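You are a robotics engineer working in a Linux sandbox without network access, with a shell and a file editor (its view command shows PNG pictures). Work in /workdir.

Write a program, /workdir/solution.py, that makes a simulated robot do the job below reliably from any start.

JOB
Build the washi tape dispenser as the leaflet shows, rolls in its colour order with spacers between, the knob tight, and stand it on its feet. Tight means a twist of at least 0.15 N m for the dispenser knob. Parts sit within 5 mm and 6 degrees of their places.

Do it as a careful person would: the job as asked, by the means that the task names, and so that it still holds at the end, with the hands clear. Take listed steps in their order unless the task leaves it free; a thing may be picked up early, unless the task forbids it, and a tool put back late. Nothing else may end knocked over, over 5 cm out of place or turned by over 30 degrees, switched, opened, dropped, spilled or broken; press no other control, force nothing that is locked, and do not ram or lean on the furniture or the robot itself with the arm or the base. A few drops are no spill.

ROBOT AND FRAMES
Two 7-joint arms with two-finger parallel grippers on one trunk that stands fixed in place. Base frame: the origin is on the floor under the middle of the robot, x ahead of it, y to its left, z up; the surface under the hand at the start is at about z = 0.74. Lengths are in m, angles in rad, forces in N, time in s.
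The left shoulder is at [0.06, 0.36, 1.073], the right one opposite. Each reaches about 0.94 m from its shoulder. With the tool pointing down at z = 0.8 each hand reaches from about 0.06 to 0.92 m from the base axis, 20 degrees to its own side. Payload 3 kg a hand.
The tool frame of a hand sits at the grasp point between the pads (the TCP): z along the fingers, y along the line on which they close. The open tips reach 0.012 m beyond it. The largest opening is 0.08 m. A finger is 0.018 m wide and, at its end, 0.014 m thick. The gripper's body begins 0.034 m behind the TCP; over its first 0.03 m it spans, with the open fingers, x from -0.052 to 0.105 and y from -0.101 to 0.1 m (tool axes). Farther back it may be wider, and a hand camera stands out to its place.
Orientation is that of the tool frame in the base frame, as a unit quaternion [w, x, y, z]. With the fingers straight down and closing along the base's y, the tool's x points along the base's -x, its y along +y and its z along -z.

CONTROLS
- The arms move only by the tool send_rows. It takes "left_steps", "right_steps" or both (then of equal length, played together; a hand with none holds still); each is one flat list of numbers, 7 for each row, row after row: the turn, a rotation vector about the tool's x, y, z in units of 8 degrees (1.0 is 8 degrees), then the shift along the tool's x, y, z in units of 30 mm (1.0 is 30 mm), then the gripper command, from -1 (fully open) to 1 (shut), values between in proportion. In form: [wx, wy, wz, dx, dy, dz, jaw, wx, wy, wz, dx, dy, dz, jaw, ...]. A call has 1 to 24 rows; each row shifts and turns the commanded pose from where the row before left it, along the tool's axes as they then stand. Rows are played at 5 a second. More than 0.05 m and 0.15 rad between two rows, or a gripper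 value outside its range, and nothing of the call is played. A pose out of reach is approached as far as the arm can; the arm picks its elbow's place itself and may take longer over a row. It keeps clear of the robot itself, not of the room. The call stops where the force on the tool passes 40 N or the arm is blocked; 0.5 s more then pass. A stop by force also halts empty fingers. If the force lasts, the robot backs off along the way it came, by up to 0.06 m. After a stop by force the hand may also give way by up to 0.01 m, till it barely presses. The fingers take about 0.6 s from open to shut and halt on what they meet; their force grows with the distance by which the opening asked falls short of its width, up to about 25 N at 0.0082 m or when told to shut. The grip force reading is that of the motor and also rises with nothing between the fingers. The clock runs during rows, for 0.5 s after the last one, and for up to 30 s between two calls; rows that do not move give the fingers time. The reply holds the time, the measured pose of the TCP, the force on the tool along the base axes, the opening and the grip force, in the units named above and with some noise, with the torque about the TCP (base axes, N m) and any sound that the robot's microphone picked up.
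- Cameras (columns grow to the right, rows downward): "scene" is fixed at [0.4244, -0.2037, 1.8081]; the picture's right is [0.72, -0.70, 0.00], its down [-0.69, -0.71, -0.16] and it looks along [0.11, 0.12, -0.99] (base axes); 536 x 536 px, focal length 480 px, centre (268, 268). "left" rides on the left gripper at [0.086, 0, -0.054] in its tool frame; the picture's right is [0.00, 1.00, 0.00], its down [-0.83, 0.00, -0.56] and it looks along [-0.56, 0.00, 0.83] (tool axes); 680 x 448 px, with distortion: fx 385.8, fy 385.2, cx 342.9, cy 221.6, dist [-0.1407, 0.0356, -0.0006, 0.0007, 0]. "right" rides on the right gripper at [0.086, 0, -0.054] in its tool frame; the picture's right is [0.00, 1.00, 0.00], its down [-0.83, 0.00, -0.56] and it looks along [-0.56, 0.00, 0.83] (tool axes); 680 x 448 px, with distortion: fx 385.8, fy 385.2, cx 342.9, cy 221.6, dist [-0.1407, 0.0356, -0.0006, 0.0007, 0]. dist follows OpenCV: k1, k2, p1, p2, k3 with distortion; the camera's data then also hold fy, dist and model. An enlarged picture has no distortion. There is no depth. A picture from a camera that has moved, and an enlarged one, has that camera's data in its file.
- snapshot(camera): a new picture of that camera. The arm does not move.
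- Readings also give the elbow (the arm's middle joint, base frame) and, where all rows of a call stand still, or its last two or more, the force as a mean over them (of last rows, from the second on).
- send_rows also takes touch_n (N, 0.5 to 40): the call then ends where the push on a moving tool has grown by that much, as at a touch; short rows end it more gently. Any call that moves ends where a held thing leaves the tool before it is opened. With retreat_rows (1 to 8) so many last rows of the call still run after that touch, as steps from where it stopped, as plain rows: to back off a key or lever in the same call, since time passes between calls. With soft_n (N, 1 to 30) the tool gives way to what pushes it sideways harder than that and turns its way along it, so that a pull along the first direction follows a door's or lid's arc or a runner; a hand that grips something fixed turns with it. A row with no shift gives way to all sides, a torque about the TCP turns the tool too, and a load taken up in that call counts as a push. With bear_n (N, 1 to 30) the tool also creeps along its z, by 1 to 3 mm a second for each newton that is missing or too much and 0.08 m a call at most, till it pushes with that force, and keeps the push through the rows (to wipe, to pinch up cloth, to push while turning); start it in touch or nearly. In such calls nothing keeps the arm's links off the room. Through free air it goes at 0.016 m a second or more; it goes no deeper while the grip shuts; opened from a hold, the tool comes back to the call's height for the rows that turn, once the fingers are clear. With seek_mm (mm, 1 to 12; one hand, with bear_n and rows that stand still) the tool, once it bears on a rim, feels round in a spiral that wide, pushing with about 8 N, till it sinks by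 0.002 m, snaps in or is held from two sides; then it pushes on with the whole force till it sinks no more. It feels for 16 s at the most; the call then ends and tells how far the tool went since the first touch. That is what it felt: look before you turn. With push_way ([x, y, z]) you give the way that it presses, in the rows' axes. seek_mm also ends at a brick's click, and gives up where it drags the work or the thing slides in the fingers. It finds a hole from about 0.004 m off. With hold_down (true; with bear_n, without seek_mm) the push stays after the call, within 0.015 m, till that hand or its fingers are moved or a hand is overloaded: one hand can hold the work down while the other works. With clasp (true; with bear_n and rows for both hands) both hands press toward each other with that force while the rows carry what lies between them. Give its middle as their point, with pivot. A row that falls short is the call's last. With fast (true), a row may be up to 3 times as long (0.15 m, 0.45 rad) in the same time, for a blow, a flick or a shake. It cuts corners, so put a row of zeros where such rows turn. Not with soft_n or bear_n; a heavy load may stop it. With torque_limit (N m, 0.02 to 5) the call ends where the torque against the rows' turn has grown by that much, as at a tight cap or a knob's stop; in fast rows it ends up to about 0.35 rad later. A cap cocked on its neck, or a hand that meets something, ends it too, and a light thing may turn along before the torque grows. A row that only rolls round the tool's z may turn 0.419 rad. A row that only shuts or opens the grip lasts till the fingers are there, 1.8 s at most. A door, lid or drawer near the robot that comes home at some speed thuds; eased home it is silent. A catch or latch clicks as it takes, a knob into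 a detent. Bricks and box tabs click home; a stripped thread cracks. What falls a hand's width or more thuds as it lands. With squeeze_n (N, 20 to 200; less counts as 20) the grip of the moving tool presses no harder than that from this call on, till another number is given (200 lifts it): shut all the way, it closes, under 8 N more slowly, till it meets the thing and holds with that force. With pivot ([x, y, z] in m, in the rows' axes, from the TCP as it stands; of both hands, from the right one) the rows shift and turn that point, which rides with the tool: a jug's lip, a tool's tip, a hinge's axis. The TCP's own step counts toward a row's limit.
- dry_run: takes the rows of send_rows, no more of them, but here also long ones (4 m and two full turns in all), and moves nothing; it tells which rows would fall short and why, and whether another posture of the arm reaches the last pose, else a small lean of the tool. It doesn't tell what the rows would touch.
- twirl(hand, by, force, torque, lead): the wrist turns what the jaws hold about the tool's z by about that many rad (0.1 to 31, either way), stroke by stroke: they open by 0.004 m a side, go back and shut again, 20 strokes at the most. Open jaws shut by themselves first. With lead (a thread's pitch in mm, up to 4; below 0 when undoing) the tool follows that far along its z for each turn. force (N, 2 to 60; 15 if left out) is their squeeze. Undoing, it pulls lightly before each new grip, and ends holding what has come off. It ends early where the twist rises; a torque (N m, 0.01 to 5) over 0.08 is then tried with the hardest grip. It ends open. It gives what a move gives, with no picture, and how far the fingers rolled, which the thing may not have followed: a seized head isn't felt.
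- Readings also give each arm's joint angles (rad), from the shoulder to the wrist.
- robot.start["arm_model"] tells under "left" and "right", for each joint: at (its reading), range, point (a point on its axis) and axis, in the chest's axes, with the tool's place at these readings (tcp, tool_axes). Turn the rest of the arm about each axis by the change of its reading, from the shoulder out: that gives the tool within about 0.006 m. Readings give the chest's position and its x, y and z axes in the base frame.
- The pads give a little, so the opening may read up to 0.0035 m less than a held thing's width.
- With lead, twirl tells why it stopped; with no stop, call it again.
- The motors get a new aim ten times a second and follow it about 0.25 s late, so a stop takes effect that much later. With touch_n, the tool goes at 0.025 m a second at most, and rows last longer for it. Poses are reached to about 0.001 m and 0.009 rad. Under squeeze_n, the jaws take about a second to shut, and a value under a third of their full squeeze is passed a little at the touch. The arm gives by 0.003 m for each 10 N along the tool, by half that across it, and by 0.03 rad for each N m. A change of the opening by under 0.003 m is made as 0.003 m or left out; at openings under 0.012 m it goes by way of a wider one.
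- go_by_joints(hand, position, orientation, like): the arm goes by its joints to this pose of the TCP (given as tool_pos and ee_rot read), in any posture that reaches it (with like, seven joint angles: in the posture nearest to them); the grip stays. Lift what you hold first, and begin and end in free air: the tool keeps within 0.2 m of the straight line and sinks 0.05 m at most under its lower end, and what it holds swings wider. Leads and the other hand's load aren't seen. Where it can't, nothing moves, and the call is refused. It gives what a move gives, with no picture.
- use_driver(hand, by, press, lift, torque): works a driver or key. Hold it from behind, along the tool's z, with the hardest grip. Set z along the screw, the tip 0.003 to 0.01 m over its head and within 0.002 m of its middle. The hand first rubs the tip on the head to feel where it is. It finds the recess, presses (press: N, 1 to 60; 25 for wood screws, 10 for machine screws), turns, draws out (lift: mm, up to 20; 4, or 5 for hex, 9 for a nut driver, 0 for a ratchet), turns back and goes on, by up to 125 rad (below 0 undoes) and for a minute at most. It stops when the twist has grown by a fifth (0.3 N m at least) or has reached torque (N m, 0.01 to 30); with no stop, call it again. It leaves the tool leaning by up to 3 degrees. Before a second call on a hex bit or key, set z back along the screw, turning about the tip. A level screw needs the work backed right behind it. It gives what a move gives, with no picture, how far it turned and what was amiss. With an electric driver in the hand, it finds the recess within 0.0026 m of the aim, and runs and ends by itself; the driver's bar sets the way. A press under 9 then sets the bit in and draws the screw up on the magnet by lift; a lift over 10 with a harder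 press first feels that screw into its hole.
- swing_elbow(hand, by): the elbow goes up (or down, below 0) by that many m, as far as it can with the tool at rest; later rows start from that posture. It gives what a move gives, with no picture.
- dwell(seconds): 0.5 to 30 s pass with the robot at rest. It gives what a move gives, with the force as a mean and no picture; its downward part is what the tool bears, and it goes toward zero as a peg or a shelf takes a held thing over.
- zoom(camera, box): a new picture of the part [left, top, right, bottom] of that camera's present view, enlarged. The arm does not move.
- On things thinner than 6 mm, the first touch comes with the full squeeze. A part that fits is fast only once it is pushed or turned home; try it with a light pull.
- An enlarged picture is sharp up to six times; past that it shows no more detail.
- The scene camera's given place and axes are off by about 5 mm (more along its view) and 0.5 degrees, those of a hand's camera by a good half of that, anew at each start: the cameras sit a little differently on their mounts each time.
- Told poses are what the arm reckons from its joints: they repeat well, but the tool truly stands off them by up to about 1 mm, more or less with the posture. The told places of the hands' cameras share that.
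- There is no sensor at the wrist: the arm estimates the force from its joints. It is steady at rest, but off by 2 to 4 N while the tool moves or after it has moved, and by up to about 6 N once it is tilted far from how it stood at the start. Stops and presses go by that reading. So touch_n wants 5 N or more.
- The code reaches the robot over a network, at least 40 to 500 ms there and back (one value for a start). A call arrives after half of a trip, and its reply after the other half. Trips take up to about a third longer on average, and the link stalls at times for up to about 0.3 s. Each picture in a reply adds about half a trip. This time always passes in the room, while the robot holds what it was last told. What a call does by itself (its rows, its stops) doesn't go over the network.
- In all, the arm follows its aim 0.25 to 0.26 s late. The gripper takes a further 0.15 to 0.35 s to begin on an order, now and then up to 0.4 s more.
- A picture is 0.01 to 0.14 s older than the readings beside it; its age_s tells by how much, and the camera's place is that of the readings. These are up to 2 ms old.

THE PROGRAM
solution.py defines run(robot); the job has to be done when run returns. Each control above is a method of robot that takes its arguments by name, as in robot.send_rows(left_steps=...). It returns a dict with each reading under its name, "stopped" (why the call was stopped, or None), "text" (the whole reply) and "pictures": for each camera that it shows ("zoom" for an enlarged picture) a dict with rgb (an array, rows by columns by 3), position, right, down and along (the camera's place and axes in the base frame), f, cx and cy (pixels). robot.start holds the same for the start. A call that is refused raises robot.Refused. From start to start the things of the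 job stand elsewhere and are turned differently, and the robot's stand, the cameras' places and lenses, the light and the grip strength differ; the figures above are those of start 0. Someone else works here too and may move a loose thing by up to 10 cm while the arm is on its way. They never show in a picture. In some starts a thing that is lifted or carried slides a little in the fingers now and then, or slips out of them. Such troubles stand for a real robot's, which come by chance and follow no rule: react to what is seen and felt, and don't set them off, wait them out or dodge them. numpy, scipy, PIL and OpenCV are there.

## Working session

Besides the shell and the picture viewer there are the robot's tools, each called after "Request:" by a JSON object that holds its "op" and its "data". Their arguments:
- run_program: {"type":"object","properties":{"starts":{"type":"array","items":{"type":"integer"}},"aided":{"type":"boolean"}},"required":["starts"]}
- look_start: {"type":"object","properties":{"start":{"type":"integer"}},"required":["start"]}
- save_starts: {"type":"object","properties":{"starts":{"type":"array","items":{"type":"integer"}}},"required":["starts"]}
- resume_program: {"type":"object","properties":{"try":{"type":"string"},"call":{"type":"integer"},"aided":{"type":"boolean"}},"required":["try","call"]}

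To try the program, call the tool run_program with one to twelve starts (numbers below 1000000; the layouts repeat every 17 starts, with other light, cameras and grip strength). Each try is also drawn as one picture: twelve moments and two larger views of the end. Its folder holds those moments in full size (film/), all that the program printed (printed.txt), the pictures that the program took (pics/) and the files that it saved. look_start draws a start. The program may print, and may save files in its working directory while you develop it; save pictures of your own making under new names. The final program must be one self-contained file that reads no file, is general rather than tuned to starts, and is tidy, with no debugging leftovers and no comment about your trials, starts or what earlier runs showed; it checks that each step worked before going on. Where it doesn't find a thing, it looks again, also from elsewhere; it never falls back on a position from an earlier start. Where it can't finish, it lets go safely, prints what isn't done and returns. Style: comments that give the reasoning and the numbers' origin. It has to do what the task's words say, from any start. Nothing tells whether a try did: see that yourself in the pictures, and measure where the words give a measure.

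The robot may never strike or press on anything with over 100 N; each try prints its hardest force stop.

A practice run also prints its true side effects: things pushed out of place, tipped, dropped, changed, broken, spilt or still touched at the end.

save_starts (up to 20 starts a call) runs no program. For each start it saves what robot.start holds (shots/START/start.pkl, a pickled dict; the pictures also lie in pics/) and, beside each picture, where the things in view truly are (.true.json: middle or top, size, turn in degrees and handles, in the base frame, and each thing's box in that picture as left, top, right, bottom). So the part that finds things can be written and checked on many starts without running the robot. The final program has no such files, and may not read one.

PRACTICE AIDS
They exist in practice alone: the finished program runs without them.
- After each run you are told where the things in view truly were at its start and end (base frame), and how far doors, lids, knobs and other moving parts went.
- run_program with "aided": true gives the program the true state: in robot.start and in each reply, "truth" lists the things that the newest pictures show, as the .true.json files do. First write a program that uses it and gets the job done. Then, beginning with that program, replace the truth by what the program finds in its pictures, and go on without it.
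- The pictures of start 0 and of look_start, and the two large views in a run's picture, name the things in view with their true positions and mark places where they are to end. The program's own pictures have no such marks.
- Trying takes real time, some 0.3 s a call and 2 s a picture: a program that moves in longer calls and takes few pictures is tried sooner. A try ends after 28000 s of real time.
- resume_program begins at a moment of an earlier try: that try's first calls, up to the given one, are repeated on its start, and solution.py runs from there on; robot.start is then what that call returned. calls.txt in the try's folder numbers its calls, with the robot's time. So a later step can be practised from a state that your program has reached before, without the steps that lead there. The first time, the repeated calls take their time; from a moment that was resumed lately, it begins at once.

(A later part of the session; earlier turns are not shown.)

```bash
            # A part lost over the axle may have fallen into place.
            if self.is_seated(self.arm_for(self.axle[:3, 3]), part):
                return
        if part.shape is not KNOB:
            self.place_axle()
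        arm = self.fetch(part)
        if part.is_ring:
            self.thread(arm)
        else:
            {RAIL: self.insert_rail, SIDE: self.lay_side, KNOB: self.start_knob}[part.shape](arm)
        arm.open(part.width + 0.014)
        if not self.is_seated(arm, part):
            self.lose(part, self.axle[:3, 3], "the part is not in its seat")

    def is_seated(self, arm, part):
        """Looks whether the part sits in its place, and if so counts it as fitted."""
        heading = bearing(self.axle[:3, 0]) if not part.is_ring else arm.azimuth(self.axle[:3, 3])
        arm.travel(arm.leaning(self.axle[:3, 3] + UP * 0.195 - 0.02 * level(heading), heading))
        view = arm.look(apply(self.axle, AXLE.cloud))
        covers = [(solid, inverse(part.seat) @ pose)
                  for solid, pose in AXLE.at(np.eye(4)) + self.seated()]
        seat = self.axle @ part.seat
        tilt = 2 * DEG * (part.shape is RAIL)
        pose, quality = locate(view, part.shape.behind(covers), seat,
                               [2 * MM, 2 * MM, 4 * MM, tilt, tilt, 2 * DEG * (part.shape is SIDE)],
                               [MM, MM, 2 * MM, DEG, DEG, DEG * (part.shape is SIDE)])
        error = apply(pose, part.shape.middle) - apply(seat, part.shape.middle)
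        if quality < GOOD_FIT or np.linalg.norm(error) > 3.5 * MM:
            return False
        self.fitted.append(part)
        return True

    def tool_for(self, arm, seat, heading):
        """The tool pose that holds the part at this pose; round parts may be turned any way."""
        if arm.part.shape.round:
            axes = pointing_down(heading)
            axis = axes @ arm.held[:3, 2]
            axes = rotation_by(turn_onto(axis * np.sign(axis[2]), UP)) @ axes
            middle = arm.part.shape.middle
            return frame(apply(seat, middle) - axes @ apply(arm.held, middle), axes)
        return seat @ inverse(arm.held)

    def present(self, arm, heading, height, advance=0.0):
        """Carries the part to a height over its seat and a little beyond it, so that the camera
        sees past it, and measures the axle from there. Returns the view."""
        for _ in range(3):
            over = frame(UP * height + advance * level(heading)) @ self.axle @ arm.part.seat
            goal = self.tool_for(arm, over, heading)
            if not arm.can_take(goal):
                raise Retry("the axle is out of reach")
            arm.travel(goal, self.carrying_height(arm))
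            self.check_held(arm)
            before = self.axle
            view = self.measure_held(arm, arm.look())
            view.blockers += arm.part.shape.at(view.tool @ arm.held)
            if self.see_axle(view):
                return view
            fits = find(view, self.dispenser(), before, 0.12)
            if not fits:
                break
            self.axle = upright([*fits[0][0][:2, 3], TABLE], bearing(fits[0][0][:3, 0]))
        self.let_go()
        self.hunt_axle()
        raise Retry("the axle has moved")

    def close_up(self, arm, shape, pose, points, spread, basis=None):
        """A finer measure of a seat from an enlarged picture of these points of it."""
        view = arm.look(apply(pose, points), 8 * MM)
        view.blockers += arm.part.shape.at(view.tool @ arm.held)
        return refine([view], shape, pose, pose if basis is None else basis, spread)

    def line_up(self, arm, seat, heading, height):
        """Holds the part at a height straight over the seat, as measured in the fingers there."""
        over = raised(seat, height)
        for _ in range(3):
            goal = self.tool_for(arm, over, heading)
            arm.move(goal, step=0.02)
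            self.measure_held(arm)
            needed = self.tool_for(arm, over, heading)
            if np.linalg.norm(apply(needed @ inverse(goal), over[:3, 3]) - over[:3, 3]) < 3 * MM:
                break
        arm.move(needed)
        arm.correct(needed, over[:3, 3])

    def lower(self, arm, depth, step=2 * MM):
        """Lowers the part until it touches. Returns how much of the depth is left."""
        bottom = arm.tool[2, 3] - depth
        arm.feel(raised(arm.aim, -depth), step)
        self.check_held(arm)
        return arm.tool[2, 3] - bottom

    def thread(self, arm):
        """Passes a ring over the axle as far as the palm allows; it slides the rest of the way."""
        part, heading = arm.part, arm.azimuth(self.axle[:3, 3])
        top = AXLE_HEIGHT - part.seat[2, 3]
        self.present(arm, heading, top + 0.035, 0.01)
        seat = self.axle @ part.seat
        # The stud may come within 5 mm of the palm, which begins 34 mm behind the grasp point.
        stud_depth = (arm.held[2, 3] + 29 * MM) / abs(arm.held[2, 2])
        above_shoulder, release = 119 * MM - part.seat[2, 3], max(top - stud_depth, MM)
        goal = self.tool_for(arm, raised(seat, above_shoulder), heading)
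        arm.move(raised(goal, 0.025), goal, step=0.02)
        if self.lower(arm, above_shoulder - release, 4 * MM) > above_shoulder - release - 8 * MM:
            raise Retry("the ring caught on the axle's shoulder")

    def insert_rail(self, arm):
        part = arm.part
        heading = bearing(-self.axle[:3, :3] @ part.seat[:3, 3])  # rolls behind, not in the way
        self.present(arm, heading, 0.03)
        base = Shape([BASE], self.seated() + [(COLUMN, np.eye(4))])
        self.axle = self.close_up(arm, base, self.axle, base.cloud, [MM, MM, 0.3 * MM, 0, 0, DEG])
        self.line_up(arm, self.axle @ part.seat, heading, 11 * MM)
        if self.lower(arm, 11 * MM) > 3 * MM:
            raise Retry("the rail missed its hole")

    def lay_side(self, arm):
        part, rail = arm.part, self.fitted[-1]
        heading = heading_of(self.axle @ part.seat @ inverse(arm.held))
        self.present(arm, heading, 0.12, 0.03)
        top = Shape(AXLE_TOP, self.seated())
        neck = self.close_up(arm, top, self.axle, top.cloud, [MM, MM, 0.3 * MM, 0, 0, 0])
        foot = self.axle @ rail.seat
        view = arm.look(apply(foot, RAIL.cloud[RAIL.cloud[:, 2] > 0.07]))
        pose, quality = locate(view, RAIL, foot, [0, 0, 0, 2 * DEG, 2 * DEG, 0],
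                               [0.7 * MM, 0.7 * MM, 0.3 * MM, DEG, DEG, 0], foot)
        if quality < GOOD_FIT:
            raise Retry("the rail cannot be made out")
        # Both holes share what the rail's top and the neck are off their nominal distance.
        ends = np.array([neck[:3, 3], apply(pose, [0, 0, 0.119])])
        yaw = bearing(ends[1] - ends[0]) - bearing(rail.seat[:3, 3])
        seat = upright([*ends.mean(0)[:2], TABLE], yaw) @ frame(-rail.seat[:3, 3] * [0.5, 0.5, 0])
        self.line_up(arm, seat @ part.seat, heading, 22 * MM)
        if self.lower(arm, 22 * MM) > 3 * MM:
            raise Retry("the side caught on the neck or the rail")

    def start_knob(self, arm):
        """Sets the knob on the stud, where its thread takes hold 4.5 mm down."""
        part, heading = arm.part, arm.azimuth(self.axle[:3, 3])
        self.present(arm, heading, 0.04, 0.03)
        top = Shape(AXLE_TOP[2:], self.seated())
        stud = self.close_up(arm, top, self.axle, top.cloud, [MM, MM, 0.3 * MM, 0, 0, 0])
        self.line_up(arm, stud @ part.seat, heading, 7 * MM)
        if self.lower(arm, 8 * MM, 1.5 * MM) > 4 * MM:
            raise Retry("the knob missed the stud")

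    # Tightening

    def tighten(self):
        """Screws the knob down in strokes. Pressed on the cloth, the dispenser holds about
        0.015 N m for each newton and then turns along, which keeps the thread from stripping."""
        arm = self.use(self.left)
        self.inspect_axle(arm, bearing(self.axle[:3, 0]))
        centre = self.axle[:3, 3] + UP * 142.5 * MM  # tips 5.5 mm over the side plate
        arm.gap = 0.042
        arm.move(raised(arm.leaning(centre, heading_of(arm.aim)), 0.025))
        if not arm.feel(arm.leaning(centre, heading_of(arm.aim)), 5 * MM):
            raise Retry("the fingers met something on the way down")
        # The thread takes six turns of 1 mm; a stroke is three quarters of a turn.
        for _ in range(14):
            if self.stroke(arm, centre, 14, 0.41, 13, 0.22) and self.stroke(arm, centre, 24, 0.05, 10, 0.3):
                # The reading is noisy, so a last turn without a limit takes up all that 24 N hold.
                self.stroke(arm, centre, 24, 0.05, 6, None)
                self.knob_drop = 6 * MM
                self.fitted[-1].seat = raised(self.fitted[-1].seat, -self.knob_drop)
                return
        raise Retry("the knob does not come tight")

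    def stroke(self, arm, centre, press, turn, count, torque):
        """Grips the knob, presses (N) and turns it by up to count rows. Returns whether the twist
        rose by the torque (N m)."""
        low, high = arm.wrist_range[0] + 0.15, arm.wrist_range[1] - 0.15
        back = int(np.ceil(min(turn * count - (arm.wrist - low), high - arm.wrist - 0.41) / 0.41))
        arm.play(arm.rows(arm.aim, arm.leaning(centre, heading_of(arm.aim)), 0.02)
                 + [np.r_[0, 0, 0, 0, 0, -0.41]] * back)
        if not arm.close(30 * MM, 200):
            raise Retry("the fingers missed the knob")
        count = min(count, int((arm.wrist - low) / turn))
        depth = press * 0.45 * MM  # arm and pads together give by 4.5 mm for 10 N
        arm.move(raised(arm.aim, -depth), step=4 * MM)
        stop = arm.play([np.r_[0, 0, 0, 0, 0, turn]] * count,
                        **({"torque_limit": torque} if torque else {}))
        if not stop:
            arm.move(raised(arm.aim, depth))
        arm.open(0.042)
        return "torque" in (stop or "")

    # Standing it up

    def stand(self):
        """Tips the dispenser over its base plate's foot edge, holding it by the knob.

        The hand leans by 52 deg at first and by 38 deg the other way at the end, which keeps
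        the palm off the table. Swivelling by 55 deg on the way keeps both ends within reach.
        """
        arm = self.use(self.left)
        self.axle_turned(arm)
        self.place_axle(12 * DEG)
        self.inspect_axle(arm, bearing(self.axle[:3, 0]))
        heading = bearing(-self.axle[:3, 1])
        grasp = frame(self.axle[:3, 3] + UP * 143.5 * MM, pointing_down(heading, 52 * DEG))
        arm.gap = 0.05
        arm.travel(grasp @ frame([0, 0, -0.04]), CLEAR + 0.02)
        if not arm.feel(grasp, 5 * MM) or not arm.close(30 * MM, 200):
            raise Retry("the fingers missed the knob")
        held = inverse(grasp) @ self.axle
        end = np.array([max(self.site[0], self.front() + 0.09), self.middle_of_gap(), TABLE])
        swivel = wrap(arm.azimuth(end) - 120 * DEG - heading)
        poses = [self.tipped(share, swivel, end) for share in np.linspace(0, 1, 25)]
        rows = [row for start, goal in zip(poses, poses[1:])
                for row in arm.rows(start @ inverse(held), goal @ inverse(held), 0.02)]
        arm.play(rows)
        arm.open(0.05)
        arm.move(arm.aim @ frame([0, 0, -0.05]))
        arm.move(raised(arm.aim, CLEAR - arm.aim[2, 3]))
        if not self.is_standing(poses[-1]):
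            self.hunt_axle()
            raise Retry("the dispenser has dropped back on its base plate")

    def middle_of_gap(self):
        places = self.site + lattice([0, 0.06, 0], 5 * MM)
        return places[self.tray_distance(places).argmax(), 1]

    def axle_turned(self, arm):
        arm.travel(arm.leaning(self.axle[:3, 3] + UP * 0.2, bearing(self.axle[:3, 0])))
        fits = find(arm.look(), self.dispenser(), self.axle, 0.02, 1)
        if not fits:
            return self.hunt_axle()
        self.axle = upright([*fits[0][0][:2, 3], TABLE], bearing(fits[0][0][:3, 0]))

    def tipped(self, share, swivel, end):
        """The axle's pose part of the way over. The foot edge stays on the table and glides back
        once the weight has passed over it, so that the dispenser ends centred on the end point."""
        foot = apply(self.axle, [0, -FOOT, 0])
        pose = turned(self.axle, foot, self.axle[:3, 0] * share * np.pi / 2)
        pose = turned(pose, foot, UP * swivel * share)
        last_foot = end - 0.065 * level(bearing(-self.axle[:3, 1]) + swivel)
        return frame((last_foot - foot) * share ** 2) @ pose

    def is_standing(self, pose):
        shape = self.dispenser()
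        for view, _ in itertools.islice(self.lookouts(apply(pose, UP * 0.07)), 3):
            _, quality = locate_resting(view, Shape(shape.solids, shape.covers, (0, 0, 70)), pose,
                                        0.03, 20 * DEG)
            if quality > GOOD_FIT:
                return True
        return False


def run(robot):
    job = Job(robot)
    try:
        job.build()
    except (Failure, robot.Refused) as trouble:
        print(f"Stopped: {trouble}. Not done: {'; '.join(job.todo)}.")
        job.let_go()
    for arm in job.arms:
        job.park(arm)
EOF
python - <<'EOF'
s=open('/workdir/src/b_shapes.py').read()
s=s.replace('''RAIL_BLOCK = Shape([Solid(19, -4, 27)])  # in the frame of the rail that stands in it
RAIL_IN_BLOCK = RAIL.behind(RAIL_BLOCK.at(np.eye(4)))
SPACER_STAND = Shape([Solid(20, 0, 12)])
''','''TRAY_RIM = Shape([Solid([(-h, -h), (h, -h), (h, h), (-h, h)], 0, 12) for h in (124, 129, 134)])
# The rail's block and the spacers' pedestals, with heights from the table.
STANDS = {RAIL: Shape([Solid(19, 0, 35)]), SPACER: Shape([Solid(20, 0, 12)])}
RAIL_IN_BLOCK = RAIL.behind(STANDS[RAIL].at(frame(-8 * MM * UP)))
SEATED_SIDE = Solid(PLATE, 116.4, 124.6, "wood", holes=[(6.75,), (5, RAIL_HOLE)])
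''').replace("int(np.clip(length / 3, 2, 24))","int(np.clip(length / 3, 2, 40))")
open('/workdir/src/b_shapes.py','w').write(s)
EOF
cat > z_dev.py <<'EOF'


# ======== development hooks (not part of the final program)
import pickle as _pickle, sys as _sys, time as _time
np.set_printoptions(precision=4, suppress=True, linewidth=200)
class _Recorder:
    """Logs every call; the first calls may come from an earlier log."""
    def __init__(self, robot, replay=None, upto=0):
        self._robot, self._old, self._upto, self.n = robot, replay, upto, 0
        self._file = open("rec.pkl", "wb") if robot is not None else None
        self.Refused = robot.Refused if robot is not None else KeyError
        self.start = self._unpack(replay[0][2]) if replay else robot.start
        self._save("start", {}, self.start); self.truth = {}; self._note(self.start); self.clock = 0
    def _unpack(self, r):
        r = dict(r); r["pictures"] = {k: dict(p, rgb=cv2.imdecode(p["rgb"], 1)) for k, p in r.get("pictures", {}).items()}; return r
    def _save(self, name, kw, r):
        if self._file:
            r = dict(r); r["pictures"] = {k: dict(p, rgb=cv2.imencode(".png", p["rgb"])[1]) for k, p in (r.get("pictures") or {}).items()}
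            _pickle.dump((name, kw, r), self._file); self._file.flush()
    def _note(self, r):
        if r.get("truth"): self.truth = r["truth"]
        self.clock = r.get("clock", getattr(self, "clock", 0))
    def __getattr__(self, name):
        def call(**kw):
            self.n += 1
            if self._old and self.n <= self._upto:
                if self.n >= len(self._old) or self._old[self.n][0] != name and {name, self._old[self.n][0]} != {"zoom", "snapshot"}:
                    raise SystemExit(f"replay ends or diverges at {self.n}: {name}")
                r = self._unpack(self._old[self.n][2])
                if r["pictures"]:
                    p = list(r["pictures"].values())[0]; r["pictures"] = {"zoom" if name == "zoom" else kw["camera"]: p}
            else:
                r = getattr(self._robot, name)(**kw)
            self._save(name, kw, r); self._note(r)
            extra = [l for l in r["text"].split("\n") if not l.startswith(("left_", "right_", "chest", "clock", "stops so far"))]
            if name == "send_rows" and extra: print("   !", self.n, extra)
            return r
        return call
def _load(path):
    out = []
    with open(path, "rb") as f:
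        while True:
            try: out.append(_pickle.load(f))
            except EOFError: return out
_R = [None]; _FITS = []
def _true(point):
    t = min(_R[0].truth, key=lambda t: np.linalg.norm(np.array(t["centre"]) - point), default=None)
    return "" if t is None else f"true {t['name']} d={((point - t['centre']) * 1e3).round(1)} yaw {t['yaw']} tilt {t['tilt']}"
def _wrap(cls, name, after):
    f = getattr(cls, name)
    def g(self, *a, **k):
        r = f(self, *a, **k); print(f"[{_R[0].n} t={_R[0].clock:.0f}] {name}", after(self, r, *a)); return r
    setattr(cls, name, g)
def _pp(T): return f"{(T[:3, 3] * 1e3).round(1)} yaw {np.degrees(bearing(T[:3, 0])):.1f} tilt {np.degrees(tilt_of(T)):.1f}"
_wrap(Arm, "calibrate", lambda s, r, a, b: f"{s.side} n={len(a)} res {r*1e3:.3f} rise {s.rise*1e3:.2f} mount {(s.mount[:3,3]*1e3).round(2)} {(rotation_vector(s.told_mount[:3,:3].T@s.mount[:3,:3])*1e3).round(1)}")
_wrap(Arm, "close", lambda s, r, *a: f"{s.side} {r} {s.opening} F {s.push}")
_wrap(Arm, "correct", lambda s, r, g, p: f"err {((apply(s.tool @ inverse(g), p) - p) * 1e3).round(2)}")
_wrap(Job, "survey", lambda s, r: f"site {s.site} front {s.front():.3f} trays {[_pp(t) for t in s.trays.values()]} missing {[p.name for p in s.parts if p.pose is None]}")
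_wrap(Job, "plan_grasp", lambda s, r, a, p: f"{p.name} {_pp(p.pose)} heading {np.degrees(r[0]):.0f} {r[1:]}")
_wrap(Job, "see_axle", lambda s, r, *a: f"{r} {_pp(s.axle)} {_true(apply(s.axle, [-.0125, -.002, .068]))}")
_wrap(Job, "measure_held", lambda s, r, a, *v: f"{(apply(a.held, a.part.grip) * 1e3).round(1)} axis {np.degrees(a.held[:2, 2]).round(1)} {_true(apply(r.tool @ a.held, a.part.shape.middle))}")
_wrap(Job, "close_up", lambda s, r, *a: _pp(r))
_wrap(Job, "lower", lambda s, r, a, *x: f"left {r*1e3:.1f} F {a.push}")
_wrap(Job, "is_seated", lambda s, r, a, p: f"{p.name} {r} ======")
_wrap(Job, "stroke", lambda s, r, a, *x: f"{x[1:]} {r} q7 {a.wrist}")
_wrap(Job, "is_standing", lambda s, r, *x: f"{r}")
_locate = locate
def locate(view, shape, pose, *a, **k):
    fit, q = _locate(view, shape, pose, *a, **k)
    caller = _sys._getframe(1); caller = caller.f_back if caller.f_code.co_name == "locate_resting" else caller
    if _R[0]._robot is None: _FITS.append((_R[0].n, caller.f_code.co_name, view, shape, fit, list(view.blockers)))
    if caller.f_code.co_name not in ("find", "calibrate"):
        print(f"      fit {caller.f_code.co_name} q={q:.2f} c={view.colour_share(shape, fit)[0]:.2f} moved {((apply(fit, shape.middle) - apply(pose, shape.middle)) * 1e3).round(1)}")
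    return fit, q
_run = run
REPLAY = None
def run(robot):
    _R[0] = _Recorder(robot, *((_load(f"/workdir/runs/{REPLAY[0]}/rec.pkl"), REPLAY[1]) if REPLAY else ()))
    _run(_R[0])
EOF
cat > /workdir/mk.sh <<'EOF'
#!/bin/bash
# mk.sh final | mk.sh [try call]
cd /workdir
if [ "$1" = final ]; then cat src/[a-y]_*.py > solution.py
else cat src/[a-z]_*.py > solution.py; [ -n "$1" ] && echo "REPLAY = ('$1', $2)" >> solution.py; fi
python -c "import ast;ast.parse(open('solution.py').read())" && wc -l solution.py
EOF
chmod +x /workdir/mk.sh; cd /workdir && ./mk.sh && (python -m pyflakes solution.py 2>/dev/null || true); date
```

```text
1541 solution.py
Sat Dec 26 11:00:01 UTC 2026
```

Request:
{"op": "run_program", "data": {"starts": [2,3], "aided": true}}

```text
start 2: the program ran to its end; ended at 198 s after 107 calls; force stops 0; side effects: none; picture: runs/011_start2/film.png
truly, at the start (base frame, m): dispenser axle middle [0.572, -0.013, 0.808], turned 11.0 degrees; pink washi roll middle [0.606, 0.262, 0.751], turned -85.0 degrees; spacer disc middle [0.536, -0.197, 0.753], turned -88.0 degrees; orange washi roll middle [0.52, 0.335, 0.751], turned -85.0 degrees; spacer disc middle [0.539, -0.277, 0.753], turned -88.0 degrees; yellow washi roll middle [0.613, 0.182, 0.751], turned -85.0 degrees; spacer disc middle [0.542, -0.357, 0.753], turned -88.0 degrees; green washi roll middle [0.534, 0.176, 0.751], turned -85.0 degrees; spacer disc middle [0.616, -0.195, 0.753], turned -88.0 degrees; blue washi roll middle [0.6, 0.342, 0.751], turned -85.0 degrees; spacer disc middle [0.619, -0.275, 0.753], turned -88.0 degrees; purple washi roll middle [0.527, 0.255, 0.751], turned -85.0 degrees; tape rail middle [0.684, 0.319, 0.809], turned -85.0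 degrees; dispenser side middle [0.701, -0.267, 0.756], turned -178.0 degrees; dispenser knob middle [0.692, 0.224, 0.753], turned -85.0 degrees; green spacer tray middle [0.621, -0.275, 0.746], turned -88.0 degrees
truly, at the end (base frame, m): dispenser axle middle [0.595, -0.005, 0.808], turned -98.0 degrees; pink washi roll middle [0.608, -0.005, 0.756], turned -119.0 degrees; spacer disc middle [0.536, -0.197, 0.753], turned -88.0 degrees; orange washi roll middle [0.52, 0.335, 0.751], turned -85.0 degrees; spacer disc middle [0.539, -0.277, 0.753], turned -88.0 degrees; yellow washi roll middle [0.613, 0.182, 0.751], turned -85.0 degrees; spacer disc middle [0.542, -0.357, 0.753], turned -88.0 degrees; green washi roll middle [0.534, 0.176, 0.751], turned -85.0 degrees; spacer disc middle [0.616, -0.195, 0.753], turned -88.0 degrees; blue washi roll middle [0.6, 0.342, 0.751], turned -85.0 degrees; spacer disc middle [0.619, -0.275, 0.753], turned -88.0 degrees; purple washi roll middle [0.527, 0.255, 0.751], turned -85.0 degrees; tape rail middle [0.684, 0.319, 0.809], turned -85.0 degrees; dispenser side middle [0.701, -0.267, 0.756], turned -178.0 degrees; dispenser knob middle [0.692, 0.224, 0.753], turned -85.0 degrees; grey tape tray middle [0.608, 0.262, 0.757], turned -85.0 degrees
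84]"]
   ! 63 ["right joints allow a turn about the tool's z of: [2.094, -3.491]"]
   ! 64 ["left joints allow a turn about the tool's z of: [3.665, -2.094]"]
   ! 66 ["left joints allow a turn about the tool's z of: [3.665, -2.094]"]
   ! 67 ["right joints allow a turn about the tool's z of: [2.094, -3.665]"]
   ! 69 ["right joints allow a turn about the tool's z of: [2.094, -3.491]"]
   ! 70 ["left joints allow a turn about the tool's z of: [4.189, -2.094]"]
   ! 72 ["left joints allow a turn about the tool's z of: [3.665, -2.094]"]
   ! 74 ["left joints allow a turn about the tool's z of: [3.665, -2.094]"]
   ! 75 ["right joints allow a turn about the tool's z of: [2.269, -3.84]"]
   ! 77 ["right joints allow a turn about the tool's z of: [2.094, -3.491]"]
   ! 78 ["left joints allow a turn about the tool's z of: [3.491, -2.094]"]
   ! 80 ["left joints allow a turn about the tool's z of: [3.665, -2.094]"]
   ! 81 ["right joints allow a turn about the tool's z of: [1.92, -3.665]"]
   ! 83 ["right joints allow a turn about the tool's z of: [2.094, -3.491]"]
   ! 84 ["left joints allow a turn about the tool's z of: [4.363, -2.793]"]
   ! 86 ["left joints allow a turn about the tool's z of: [3.665, -2.094]"]
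   ! 87 ["right joints allow a turn about the tool's z of: [2.793, -4.363]"]
   ! 89 ["right joints allow a turn about the tool's z of: [2.094, -3.491]"]
   ! 90 ["left joints allow a turn about the tool's z of: [4.189, -2.094]"]
   ! 92 ["left joints allow a turn about the tool's z of: [3.665, -2.094]"]
   ! 93 ["right joints allow a turn about the tool's z of: [2.269, -3.665]"]
   ! 95 ["right joints allow a turn about the tool's z of: [2.094, -3.491]"]
   ! 96 ["left joints allow a turn about the tool's z of: [3.491, -1.92]"]
   ! 98 ["right joints allow a turn about the tool's z of: [1.92, -3.665]"]
   ! 100 ["left joints allow a turn about the tool's z of: [4.363, -2.793]"]
   ! 102 ["right joints allow a turn about the tool's z of: [2.793, -4.363]"]
   ! 104 ["left joints allow a turn about the tool's z of: [4.189, -2.269]"]
   ! 106 ["right joints allow a turn about the tool's z of: [2.618, -3.665]"]
Stopped: the pink roll was not found. Not done: fit the pink roll; fit the spacer 1; fit the orange roll; fit the spacer 2; fit the yellow roll; fit the spacer 3; fit the green roll; fit the spacer 4; fit the blue roll; fit the spacer 5; fit the purple roll; fit the rail; fit the side; fit the knob; tighten the knob; stand the dispenser on its feet.

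start 3: the program ran to its end; ended at 232 s after 135 calls; force stops 0; side effects: none; picture: runs/011_start3/film.png
truly, at the start (base frame, m): dispenser axle middle [0.724, 0.018, 0.808], turned -32.0 degrees; pink washi roll middle [0.698, 0.225, 0.751], turned -90.0 degrees; spacer disc middle [0.634, -0.233, 0.753], turned -94.0 degrees; orange washi roll middle [0.618, 0.305, 0.751], turned -90.0 degrees; spacer disc middle [0.629, -0.313, 0.753], turned -94.0 degrees; yellow washi roll middle [0.698, 0.145, 0.751], turned -90.0 degrees; spacer disc middle [0.624, -0.392, 0.753], turned -94.0 degrees; green washi roll middle [0.618, 0.145, 0.751], turned -90.0 degrees; spacer disc middle [0.714, -0.238, 0.753], turned -94.0 degrees; blue washi roll middle [0.698, 0.305, 0.751], turned -90.0 degrees; spacer disc middle [0.709, -0.318, 0.753], turned -94.0 degrees; purple washi roll middle [0.618, 0.225, 0.751], turned -90.0 degrees; tape rail middle [0.78, 0.275, 0.809], turned -90.0 degrees; dispenser side middle [0.791, -0.319, 0.756], turned 176.0 degrees; dispenser knob middle [0.78, 0.18, 0.753], turned -90.0 degrees; green spacer tray middle [0.711, -0.318, 0.746], turned -94.0 degrees
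truly, at the end (base frame, m): dispenser axle middle [0.638, -0.049, 0.808], turned -98.0 degrees; pink washi roll middle [0.651, -0.048, 0.756], turned -113.0 degrees; spacer disc middle [0.635, -0.227, 0.753], turned -103.0 degrees; orange washi roll middle [0.618, 0.305, 0.751], turned -90.0 degrees; spacer disc middle [0.63, -0.312, 0.753], turned -94.0 degrees; yellow washi roll middle [0.698, 0.145, 0.751], turned -90.0 degrees; spacer disc middle [0.624, -0.392, 0.753], turned -94.0 degrees; green washi roll middle [0.618, 0.145, 0.751], turned -90.0 degrees; spacer disc middle [0.715, -0.238, 0.753], turned -94.0 degrees; spacer disc middle [0.71, -0.317, 0.753], turned -94.0 degrees; purple washi roll middle [0.618, 0.225, 0.751], turned -90.0 degrees; dispenser side middle [0.792, -0.318, 0.756], turned 176.0 degrees; grey tape tray middle [0.7, 0.225, 0.757], turned -90.0 degrees; green spacer tray middle [0.712, -0.317, 0.746], turned -94.0 degrees
rs
   ! 115 ["right joints allow a turn about the tool's z of: [1.571, -5.411]"]
   ! 116 ["right joints allow a turn about the tool's z of: [1.571, -5.411]"]
   ! 117 ["right joints allow a turn about the tool's z of: [1.571, -5.411]"]
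   ! 118 ["right joints allow a turn about the tool's z of: [1.571, -5.236]"]
[118 t=203] plan_grasp spacer 1 [ 634.7 -229.4  753. ] yaw 0.0 tilt 0.0 heading -47 (0, 0.0575)
   ! 119 ["right joints allow a turn about the tool's z of: [1.571, -5.236]"]
      fit fetch q=0.91 c=1.00 moved [ 0.2  1.1 -0.1]
   ! 121 ["right joints allow a turn about the tool's z of: [1.571, -5.411]"]
   ! 122 ["right joints allow a turn about the tool's z of: [1.571, -5.411]"]
   ! 123 ["right joints allow a turn about the tool's z of: [1.571, -5.411]"]
[123 t=208] close right True 0.0487 F -0.2
   ! 124 ["right joints allow a turn about the tool's z of: [2.443, -4.014]"]
      fit measure_held q=0.26 c=0.79 moved [-0.8 -0.2 -1. ]
      fit measure_held q=0.16 c=0.93 moved [ 4.3  1.9 -7.1]
fit the spacer 1: the part cannot be made out in the fingers
   ! 126 ["right joints allow a turn about the tool's z of: [1.571, -5.411]"]
   ! 127 ["right joints allow a turn about the tool's z of: [1.571, -5.411]"]
   ! 128 ["right joints allow a turn about the tool's z of: [1.571, -5.411]"]
   ! 129 ["right joints allow a turn about the tool's z of: [1.571, -5.236]"]
[129 t=223] plan_grasp spacer 1 [ 635.  -228.4  752.9] yaw 0.0 tilt 0.0 heading 13 (0, 0.0655)
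   ! 130 ["right joints allow a turn about the tool's z of: [2.618, -4.189]"]
      fit fetch q=0.85 c=1.00 moved [-0.   1.6 -0.1]
   ! 132 ["right joints allow a turn about the tool's z of: [2.618, -4.363]"]
   ! 133 ["right joints allow a turn about the tool's z of: [2.618, -4.363]", "stopped in row 3 (right hand): the force on the tool changed by as much as was asked; the commanded pose now lies on the row's line, as far along as the tool got"]
fit the spacer 1: the fingers met something on the way down
   ! 134 ["right joints allow a turn about the tool's z of: [2.618, -4.189]"]
Stopped: the fingers met something on the way down. Not done: fit the spacer 1; fit the orange roll; fit the spacer 2; fit the yellow roll; fit the spacer 3; fit the green roll; fit the spacer 4; fit the blue roll; fit the spacer 5; fit the purple roll; fit the rail; fit the side; fit the knob; tighten the knob; stand the dispenser on its feet.
   ! 135 ["right joints allow a turn about the tool's z of: [2.094, -3.665]"]
```

```bash
cd /workdir && ls && ls runs | tail -20 && cat mk.sh && wc -l src/*
```

```text
dev
mk.sh
pics
runs
shots
solution.py
src
start0
view
002_start3
003_start1
004_start1
005_start1
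006_start1
007_start1
008_start1
009_start1
010_start1
011_start2
011_start3
#!/bin/bash
# mk.sh final | mk.sh [try call]
cd /workdir
if [ "$1" = final ]; then cat src/[a-y]_*.py > solution.py
else cat src/[a-z]_*.py > solution.py; [ -n "$1" ] && echo "REPLAY = ('$1', $2)" >> solution.py; fi
python -c "import ast;ast.parse(open('solution.py').read())" && wc -l solution.py
  103 src/a_geometry.py
  181 src/b_shapes.py
  258 src/c_vision.py
  198 src/d_arm.py
  722 src/e_job.py
   79 src/z_dev.py
 1541 total
```

```bash
cd /workdir && cat src/a_geometry.py src/b_shapes.py
```

```text
"""Builds the washi tape dispenser axle up, tightens its knob and stands it on its feet.

Every part is found by fitting its known outline to the pictures of the hand cameras. Before a
part goes on, both the part in the fingers and its seat are measured with the same camera, so
that slides in the grip, moved things and most of the arm's own error drop out.
"""
import itertools

import cv2
import numpy as np
from scipy.optimize import least_squares
from scipy.spatial.transform import Rotation

MM = 0.001
DEG = np.pi / 180
UP = np.array([0.0, 0.0, 1.0])
TABLE = 0.74  # each arm measures the real height and shifts its own frame to match this


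class Failure(Exception):
    """A step cannot be completed."""


# ---------------------------------------------------------------------------------- geometry

def frame(position=(0, 0, 0), rotation=np.eye(3)):
    pose = np.eye(4)
    pose[:3, :3], pose[:3, 3] = rotation, position
    return pose


def rotation_by(vector):
    return Rotation.from_rotvec(np.asarray(vector, float)).as_matrix()


def rotation_vector(rotation):
    return Rotation.from_matrix(rotation).as_rotvec()


def inverse(pose):
    return frame(-pose[:3, :3].T @ pose[:3, 3], pose[:3, :3].T)


def apply(pose, points):
    return np.asarray(points) @ pose[:3, :3].T + pose[:3, 3]


def nudge(six):
    """The pose for a shift (first three numbers) and a rotation vector (last three)."""
    return frame(six[:3], rotation_by(six[3:]))


def upright(position, yaw=0.0):
    return frame(position, rotation_by(UP * yaw))


def raised(pose, height):
    return frame(UP * height) @ pose


def turned(pose, point, vector):
    """The pose after a turn by a rotation vector about a point, both in the base frame."""
    return frame(point, rotation_by(vector)) @ frame(-np.asarray(point)) @ pose


def level(angle):
    return np.array([np.cos(angle), np.sin(angle), 0.0])


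def bearing(vector):
    return np.arctan2(vector[1], vector[0])


def wrap(angle):
    return (angle + np.pi) % (2 * np.pi) - np.pi


def span(a, b):
    """Distance on the table between two points."""
    return np.hypot(a[0] - b[0], a[1] - b[1])


def turn_onto(a, b):
    """The shortest rotation vector that takes the unit vector a to b."""
    axis = np.cross(a, b)
    sine = np.linalg.norm(axis)
    return axis / max(sine, 1e-9) * np.arctan2(sine, a @ b)


def tilt_of(pose):
    return np.arccos(np.clip(pose[2, 2], -1, 1))


def pointing_down(heading, lean=0.0, roll=0.0):
    """Tool axes with the camera looking toward the heading; lean swings the tips that way."""
    return (rotation_by(UP * heading) @ rotation_by([0, -lean, 0]) @ rotation_by([roll, 0, 0])
            @ np.diag([-1.0, 1.0, -1.0]))


def heading_of(tool):
    return bearing(tool[:3, 1]) - np.pi / 2


# ------------------------------------------------------------------------------------ shapes

def circle(radius, centre=(0, 0)):
    """Points (m) and outward normals of a circle given in mm."""
    angles = np.linspace(0, 2 * np.pi, int(np.clip(3 * radius, 14, 56)), endpoint=False)
    normals = np.column_stack([np.cos(angles), np.sin(angles), 0 * angles])
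    return (radius * normals + [*centre, 0]) * MM, normals


def polygon(corners):
    """Points (m) and outward normals along an outline given anticlockwise in mm."""
    corners = np.column_stack([corners, np.zeros(len(corners))])
    points, normals = [], []
    for a, b in zip(corners, np.roll(corners, -1, axis=0)):
        length = np.linalg.norm(b - a)
        clear = min(0.3, 4 / length)  # the real corners are rounded
        for share in np.linspace(clear, 1 - clear, int(np.clip(length / 3, 2, 40))):
            points.append((a + share * (b - a)) * MM)
            normals.append(np.cross(b - a, UP) / length)
    return np.array(points), np.array(normals)


class Solid:
    """A convex prism along z, in mm: round for a radius, else with the given corners.

    A chamfer is a prism of its smaller radius; only the rim at its free end is a real edge.
    """

    def __init__(self, outline, low, high, colour=None, holes=(), chamfer=None):
        self.round = np.isscalar(outline)
        self.rim, self.normals = circle(outline) if self.round else polygon(outline)
        self.low, self.high, self.colour, self.chamfer = low * MM, high * MM, colour, chamfer
        self.holes = [circle(*hole) for hole in holes]
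        self.planes = np.vstack([self.normals, UP, -UP])
        self.limits = np.r_[(self.rim * self.normals).sum(1), self.high, -self.low]

    def hides(self, points, eye, margin):
        """Which points' lines of sight pass through this solid, grown by the margin."""
        rate = (eye - points) @ self.planes.T + 1e-12
        crossing = (self.limits + margin - points @ self.planes.T) / rate
        return np.where(rate < 0, crossing, 0).max(1) < np.where(rate > 0, crossing, 1).min(1)

    def caps(self, eye):
        """The height of each end and whether its face is turned to the eye."""
        caps = {"low": (self.low, eye[2] < self.low), "high": (self.high, eye[2] > self.high)}
        return [caps[self.chamfer]] if self.chamfer else caps.values()

    def edges(self, eye):
        """Yields the edges as seen from the eye: points, directions and the way out of the solid."""
        facing = ((eye - self.rim) * self.normals).sum(1) > 0
        for height, open_to_view in self.caps(eye):
            keep = (facing != open_to_view) | (facing & bool(self.chamfer))
            yield self.rim[keep] + UP * height, np.cross(UP, self.normals[keep]), self.normals[keep]
            if open_to_view:
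                for points, normals in self.holes:
                    yield points + UP * height, np.cross(UP, normals), -normals
        if self.round and not self.chamfer:
            radius = self.limits[0]
            count = int(np.clip((self.high - self.low) / (1.5 * MM), 1, 40))
            heights = np.linspace(self.low, self.high, count + 2)[1:-1, None]
            opening = np.arccos(min(1.0, radius / max(np.hypot(*eye[:2]), 1e-6)))
            for side in (-opening, opening):
                outward = np.tile(level(bearing(eye) + side), (count, 1))
                yield radius * outward + UP * heights, np.tile(UP, (count, 1)), outward

    def paint(self, eye):
        """Points that show the colour: near the rim of an open end and on the facing wall."""
        wall = self.rim[self.normals @ level(bearing(eye)) > 0.7][::2]
        count = int(np.clip((self.high - self.low) / (7 * MM), 0, 8))
        points = [wall + UP * height for height in np.linspace(self.low, self.high, count + 2)[1:-1]]
        points += [0.88 * self.rim[::2] + UP * height for height, seen in self.caps(eye) if seen]
        return np.vstack(points + [wall[:0]])


class Shape:
    """A rigid thing. Its solids are fitted to pictures; its covers only hide them.

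    middle is the point (mm) about which searches turn it. core holds points round that middle
    which show the first solid's colour whichever way the thing is turned on the table.
    """

    def __init__(self, solids, covers=(), middle=(0, 0, 0), core=None, rough=()):
        self.solids, self.covers = list(solids), list(covers)
        self.middle, self.core = np.array(middle) * MM, core
        self.colour = self.solids[0].colour
        self.round = all(solid.round for solid in self.solids)
        self.rough = list(rough) + [solid for solid in self.solids if solid.round]
        self.cloud = np.vstack([solid.rim + UP * height for solid in self.solids
                                for height in np.linspace(solid.low, solid.high, 4)])
        self.size = np.linalg.norm(self.cloud - self.middle, axis=1).max()

    def unhidden(self, points, eye):
        bodies = [(solid, np.eye(4)) for solid in self.solids]
        return ~(hidden(points, eye, bodies, -0.4 * MM) | hidden(points, eye, self.covers, MM))

    def edges(self, pose, eye):
        eye = apply(inverse(pose), eye)
        pieces = [piece for solid in self.solids for piece in solid.edges(eye)]
        points, *vectors = (np.vstack(part) for part in zip(*pieces))
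        keep = self.unhidden(points, eye)
        return apply(pose, points[keep]), *(vector[keep] @ pose[:3, :3].T for vector in vectors)

    def stands_out(self, pose, points, eye):
        """Which edge points have something other than the shape itself right behind them."""
        points, eye = apply(inverse(pose), points), apply(inverse(pose), eye)
        backing = [solid.hides(points, 2 * points - eye, -0.4 * MM)
                   for solid in self.solids if len(self.solids) > 1]
        return ~np.any(backing + [np.zeros(len(points), bool)], axis=0)

    def paint(self, pose, eye):
        eye = apply(inverse(pose), eye)
        for solid in self.solids:
            if solid.colour:
                points = solid.paint(eye)
                yield solid.colour, apply(pose, points[self.unhidden(points, eye)])

    def behind(self, covers):
        return Shape(self.solids, self.covers + covers, self.middle / MM, self.core)

    def at(self, pose):
        return [(solid, pose) for solid in self.solids]


def hidden(points, eye, bodies, margin):
    """Which points lie behind any of the bodies, each a solid with its pose."""
    result = np.zeros(len(points), bool)
    for solid, pose in bodies:
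        back = inverse(pose)
        result |= solid.hides(apply(back, points), apply(back, eye), margin)
    return result


def ring_core(radius, height):
    return circle(radius)[0][::4] + UP * height * MM


def rod_core(low, high):
    return np.linspace(low, high, 8)[:, None] * UP * MM


# All sizes are in mm and were measured on the parts in calibrated pictures. A part's frame has
# its origin under its own axis. On both plates x points away from the rail, y away from the foot.
PLATE = [(-57, -30), (32, -30), (28, 6.2), (26.5, 12.2), (23.2, 17.9), (18.2, 22.4),
         (12.2, 25.1), (6.1, 26), (-20, 26), (-57, 2)]
FOOT = 30 * MM  # from the axle to the plates' flat edge
RAIL_HOLE = (-44, -8)
BASE = Solid(PLATE, 0.4, 8.6, "wood", holes=[(5, RAIL_HOLE)])  # 9 thick, with eased edges
COLUMN = Solid(14.3, 9, 113.7, "wood")
AXLE_TOP = [Solid(12.3, 113.7, 115.8, chamfer="high"),
            Solid(6, 115.8, 123.1), Solid(4.8, 123.1, 124.4, chamfer="high"),
            Solid(3, 124.4, 134.4), Solid(2, 134.4, 135.4, chamfer="high")]
AXLE_HEIGHT = 135.4 * MM
AXLE = Shape([COLUMN, BASE, *AXLE_TOP], core=rod_core(25, 105))
# The leaflet's order, from the base plate up.
COLOUR_ORDER = ("pink", "orange", "yellow", "green", "blue", "purple")
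# The two circles on a roll's face are the edges of its white core.
ROLLS = {colour: Shape([Solid(21.7, 0, 15, colour, holes=[(16.4,), (15.2,)])],
                       middle=(0, 0, 7.5), core=ring_core(19, 15)) for colour in COLOUR_ORDER}
SPACER = Shape([Solid(24.75, 0, 3, "white", holes=[(15.2,)])],
               middle=(0, 0, 1.5), core=ring_core(20, 3))
RAIL = Shape([Solid(6.5, 8, 115, "teal"), Solid(4.2, 1.2, 8), Solid(3, 0, 1.2, chamfer="low"),
              Solid(4.2, 115, 121.8), Solid(3, 121.8, 123, chamfer="high")],
             middle=(0, 0, 61.5), core=rod_core(50, 105))
SIDE = Shape([Solid(PLATE, 0.4, 8.6, "wood", holes=[(6.75,), (5, RAIL_HOLE)])],
             middle=(-10, -2, 4.5), core=ring_core(21, 9) + [-10 * MM, -2 * MM, 0])
KNOB = Shape([Solid(14.55, 1.7, 15.5, "pink"), Solid(12.2, 15.5, 18.3, "pink", chamfer="high")],
             middle=(0, 0, 9), core=np.vstack([ring_core(5, 18), ring_core(11, 18)]))
TRAY_HALF, TRAY_FLOOR, PEDESTAL = 135 * MM, 4 * MM, 12 * MM
TRAY = Shape([Solid([(-135, -135), (135, -135), (135, 135), (-135, 135)], 0, 12)])
TRAY_RIM = Shape([Solid([(-h, -h), (h, -h), (h, h), (-h, h)], 0, 12) for h in (124, 129, 134)])
# The rail's block and the spacers' pedestals, with heights from the table.
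STANDS = {RAIL: Shape([Solid(19, 0, 35)]), SPACER: Shape([Solid(20, 0, 12)])}
RAIL_IN_BLOCK = RAIL.behind(STANDS[RAIL].at(frame(-8 * MM * UP)))
SEATED_SIDE = Solid(PLATE, 116.4, 124.6, "wood", holes=[(6.75,), (5, RAIL_HOLE)])

# Hue and its half width in degrees, then the least and greatest saturation, after white balance.
COLOURS = {"pink": (340, 18, 0.25, 1), "orange": (24, 11, 0.5, 1), "yellow": (48, 11, 0.42, 1),
           "green": (135, 27, 0.27, 1), "blue": (213, 17, 0.3, 1), "purple": (272, 24, 0.2, 1),
           "teal": (179, 17, 0.3, 1), "wood": (31, 14, 0.22, 0.72), "white": (0, 180, 0, 0.2)}
```

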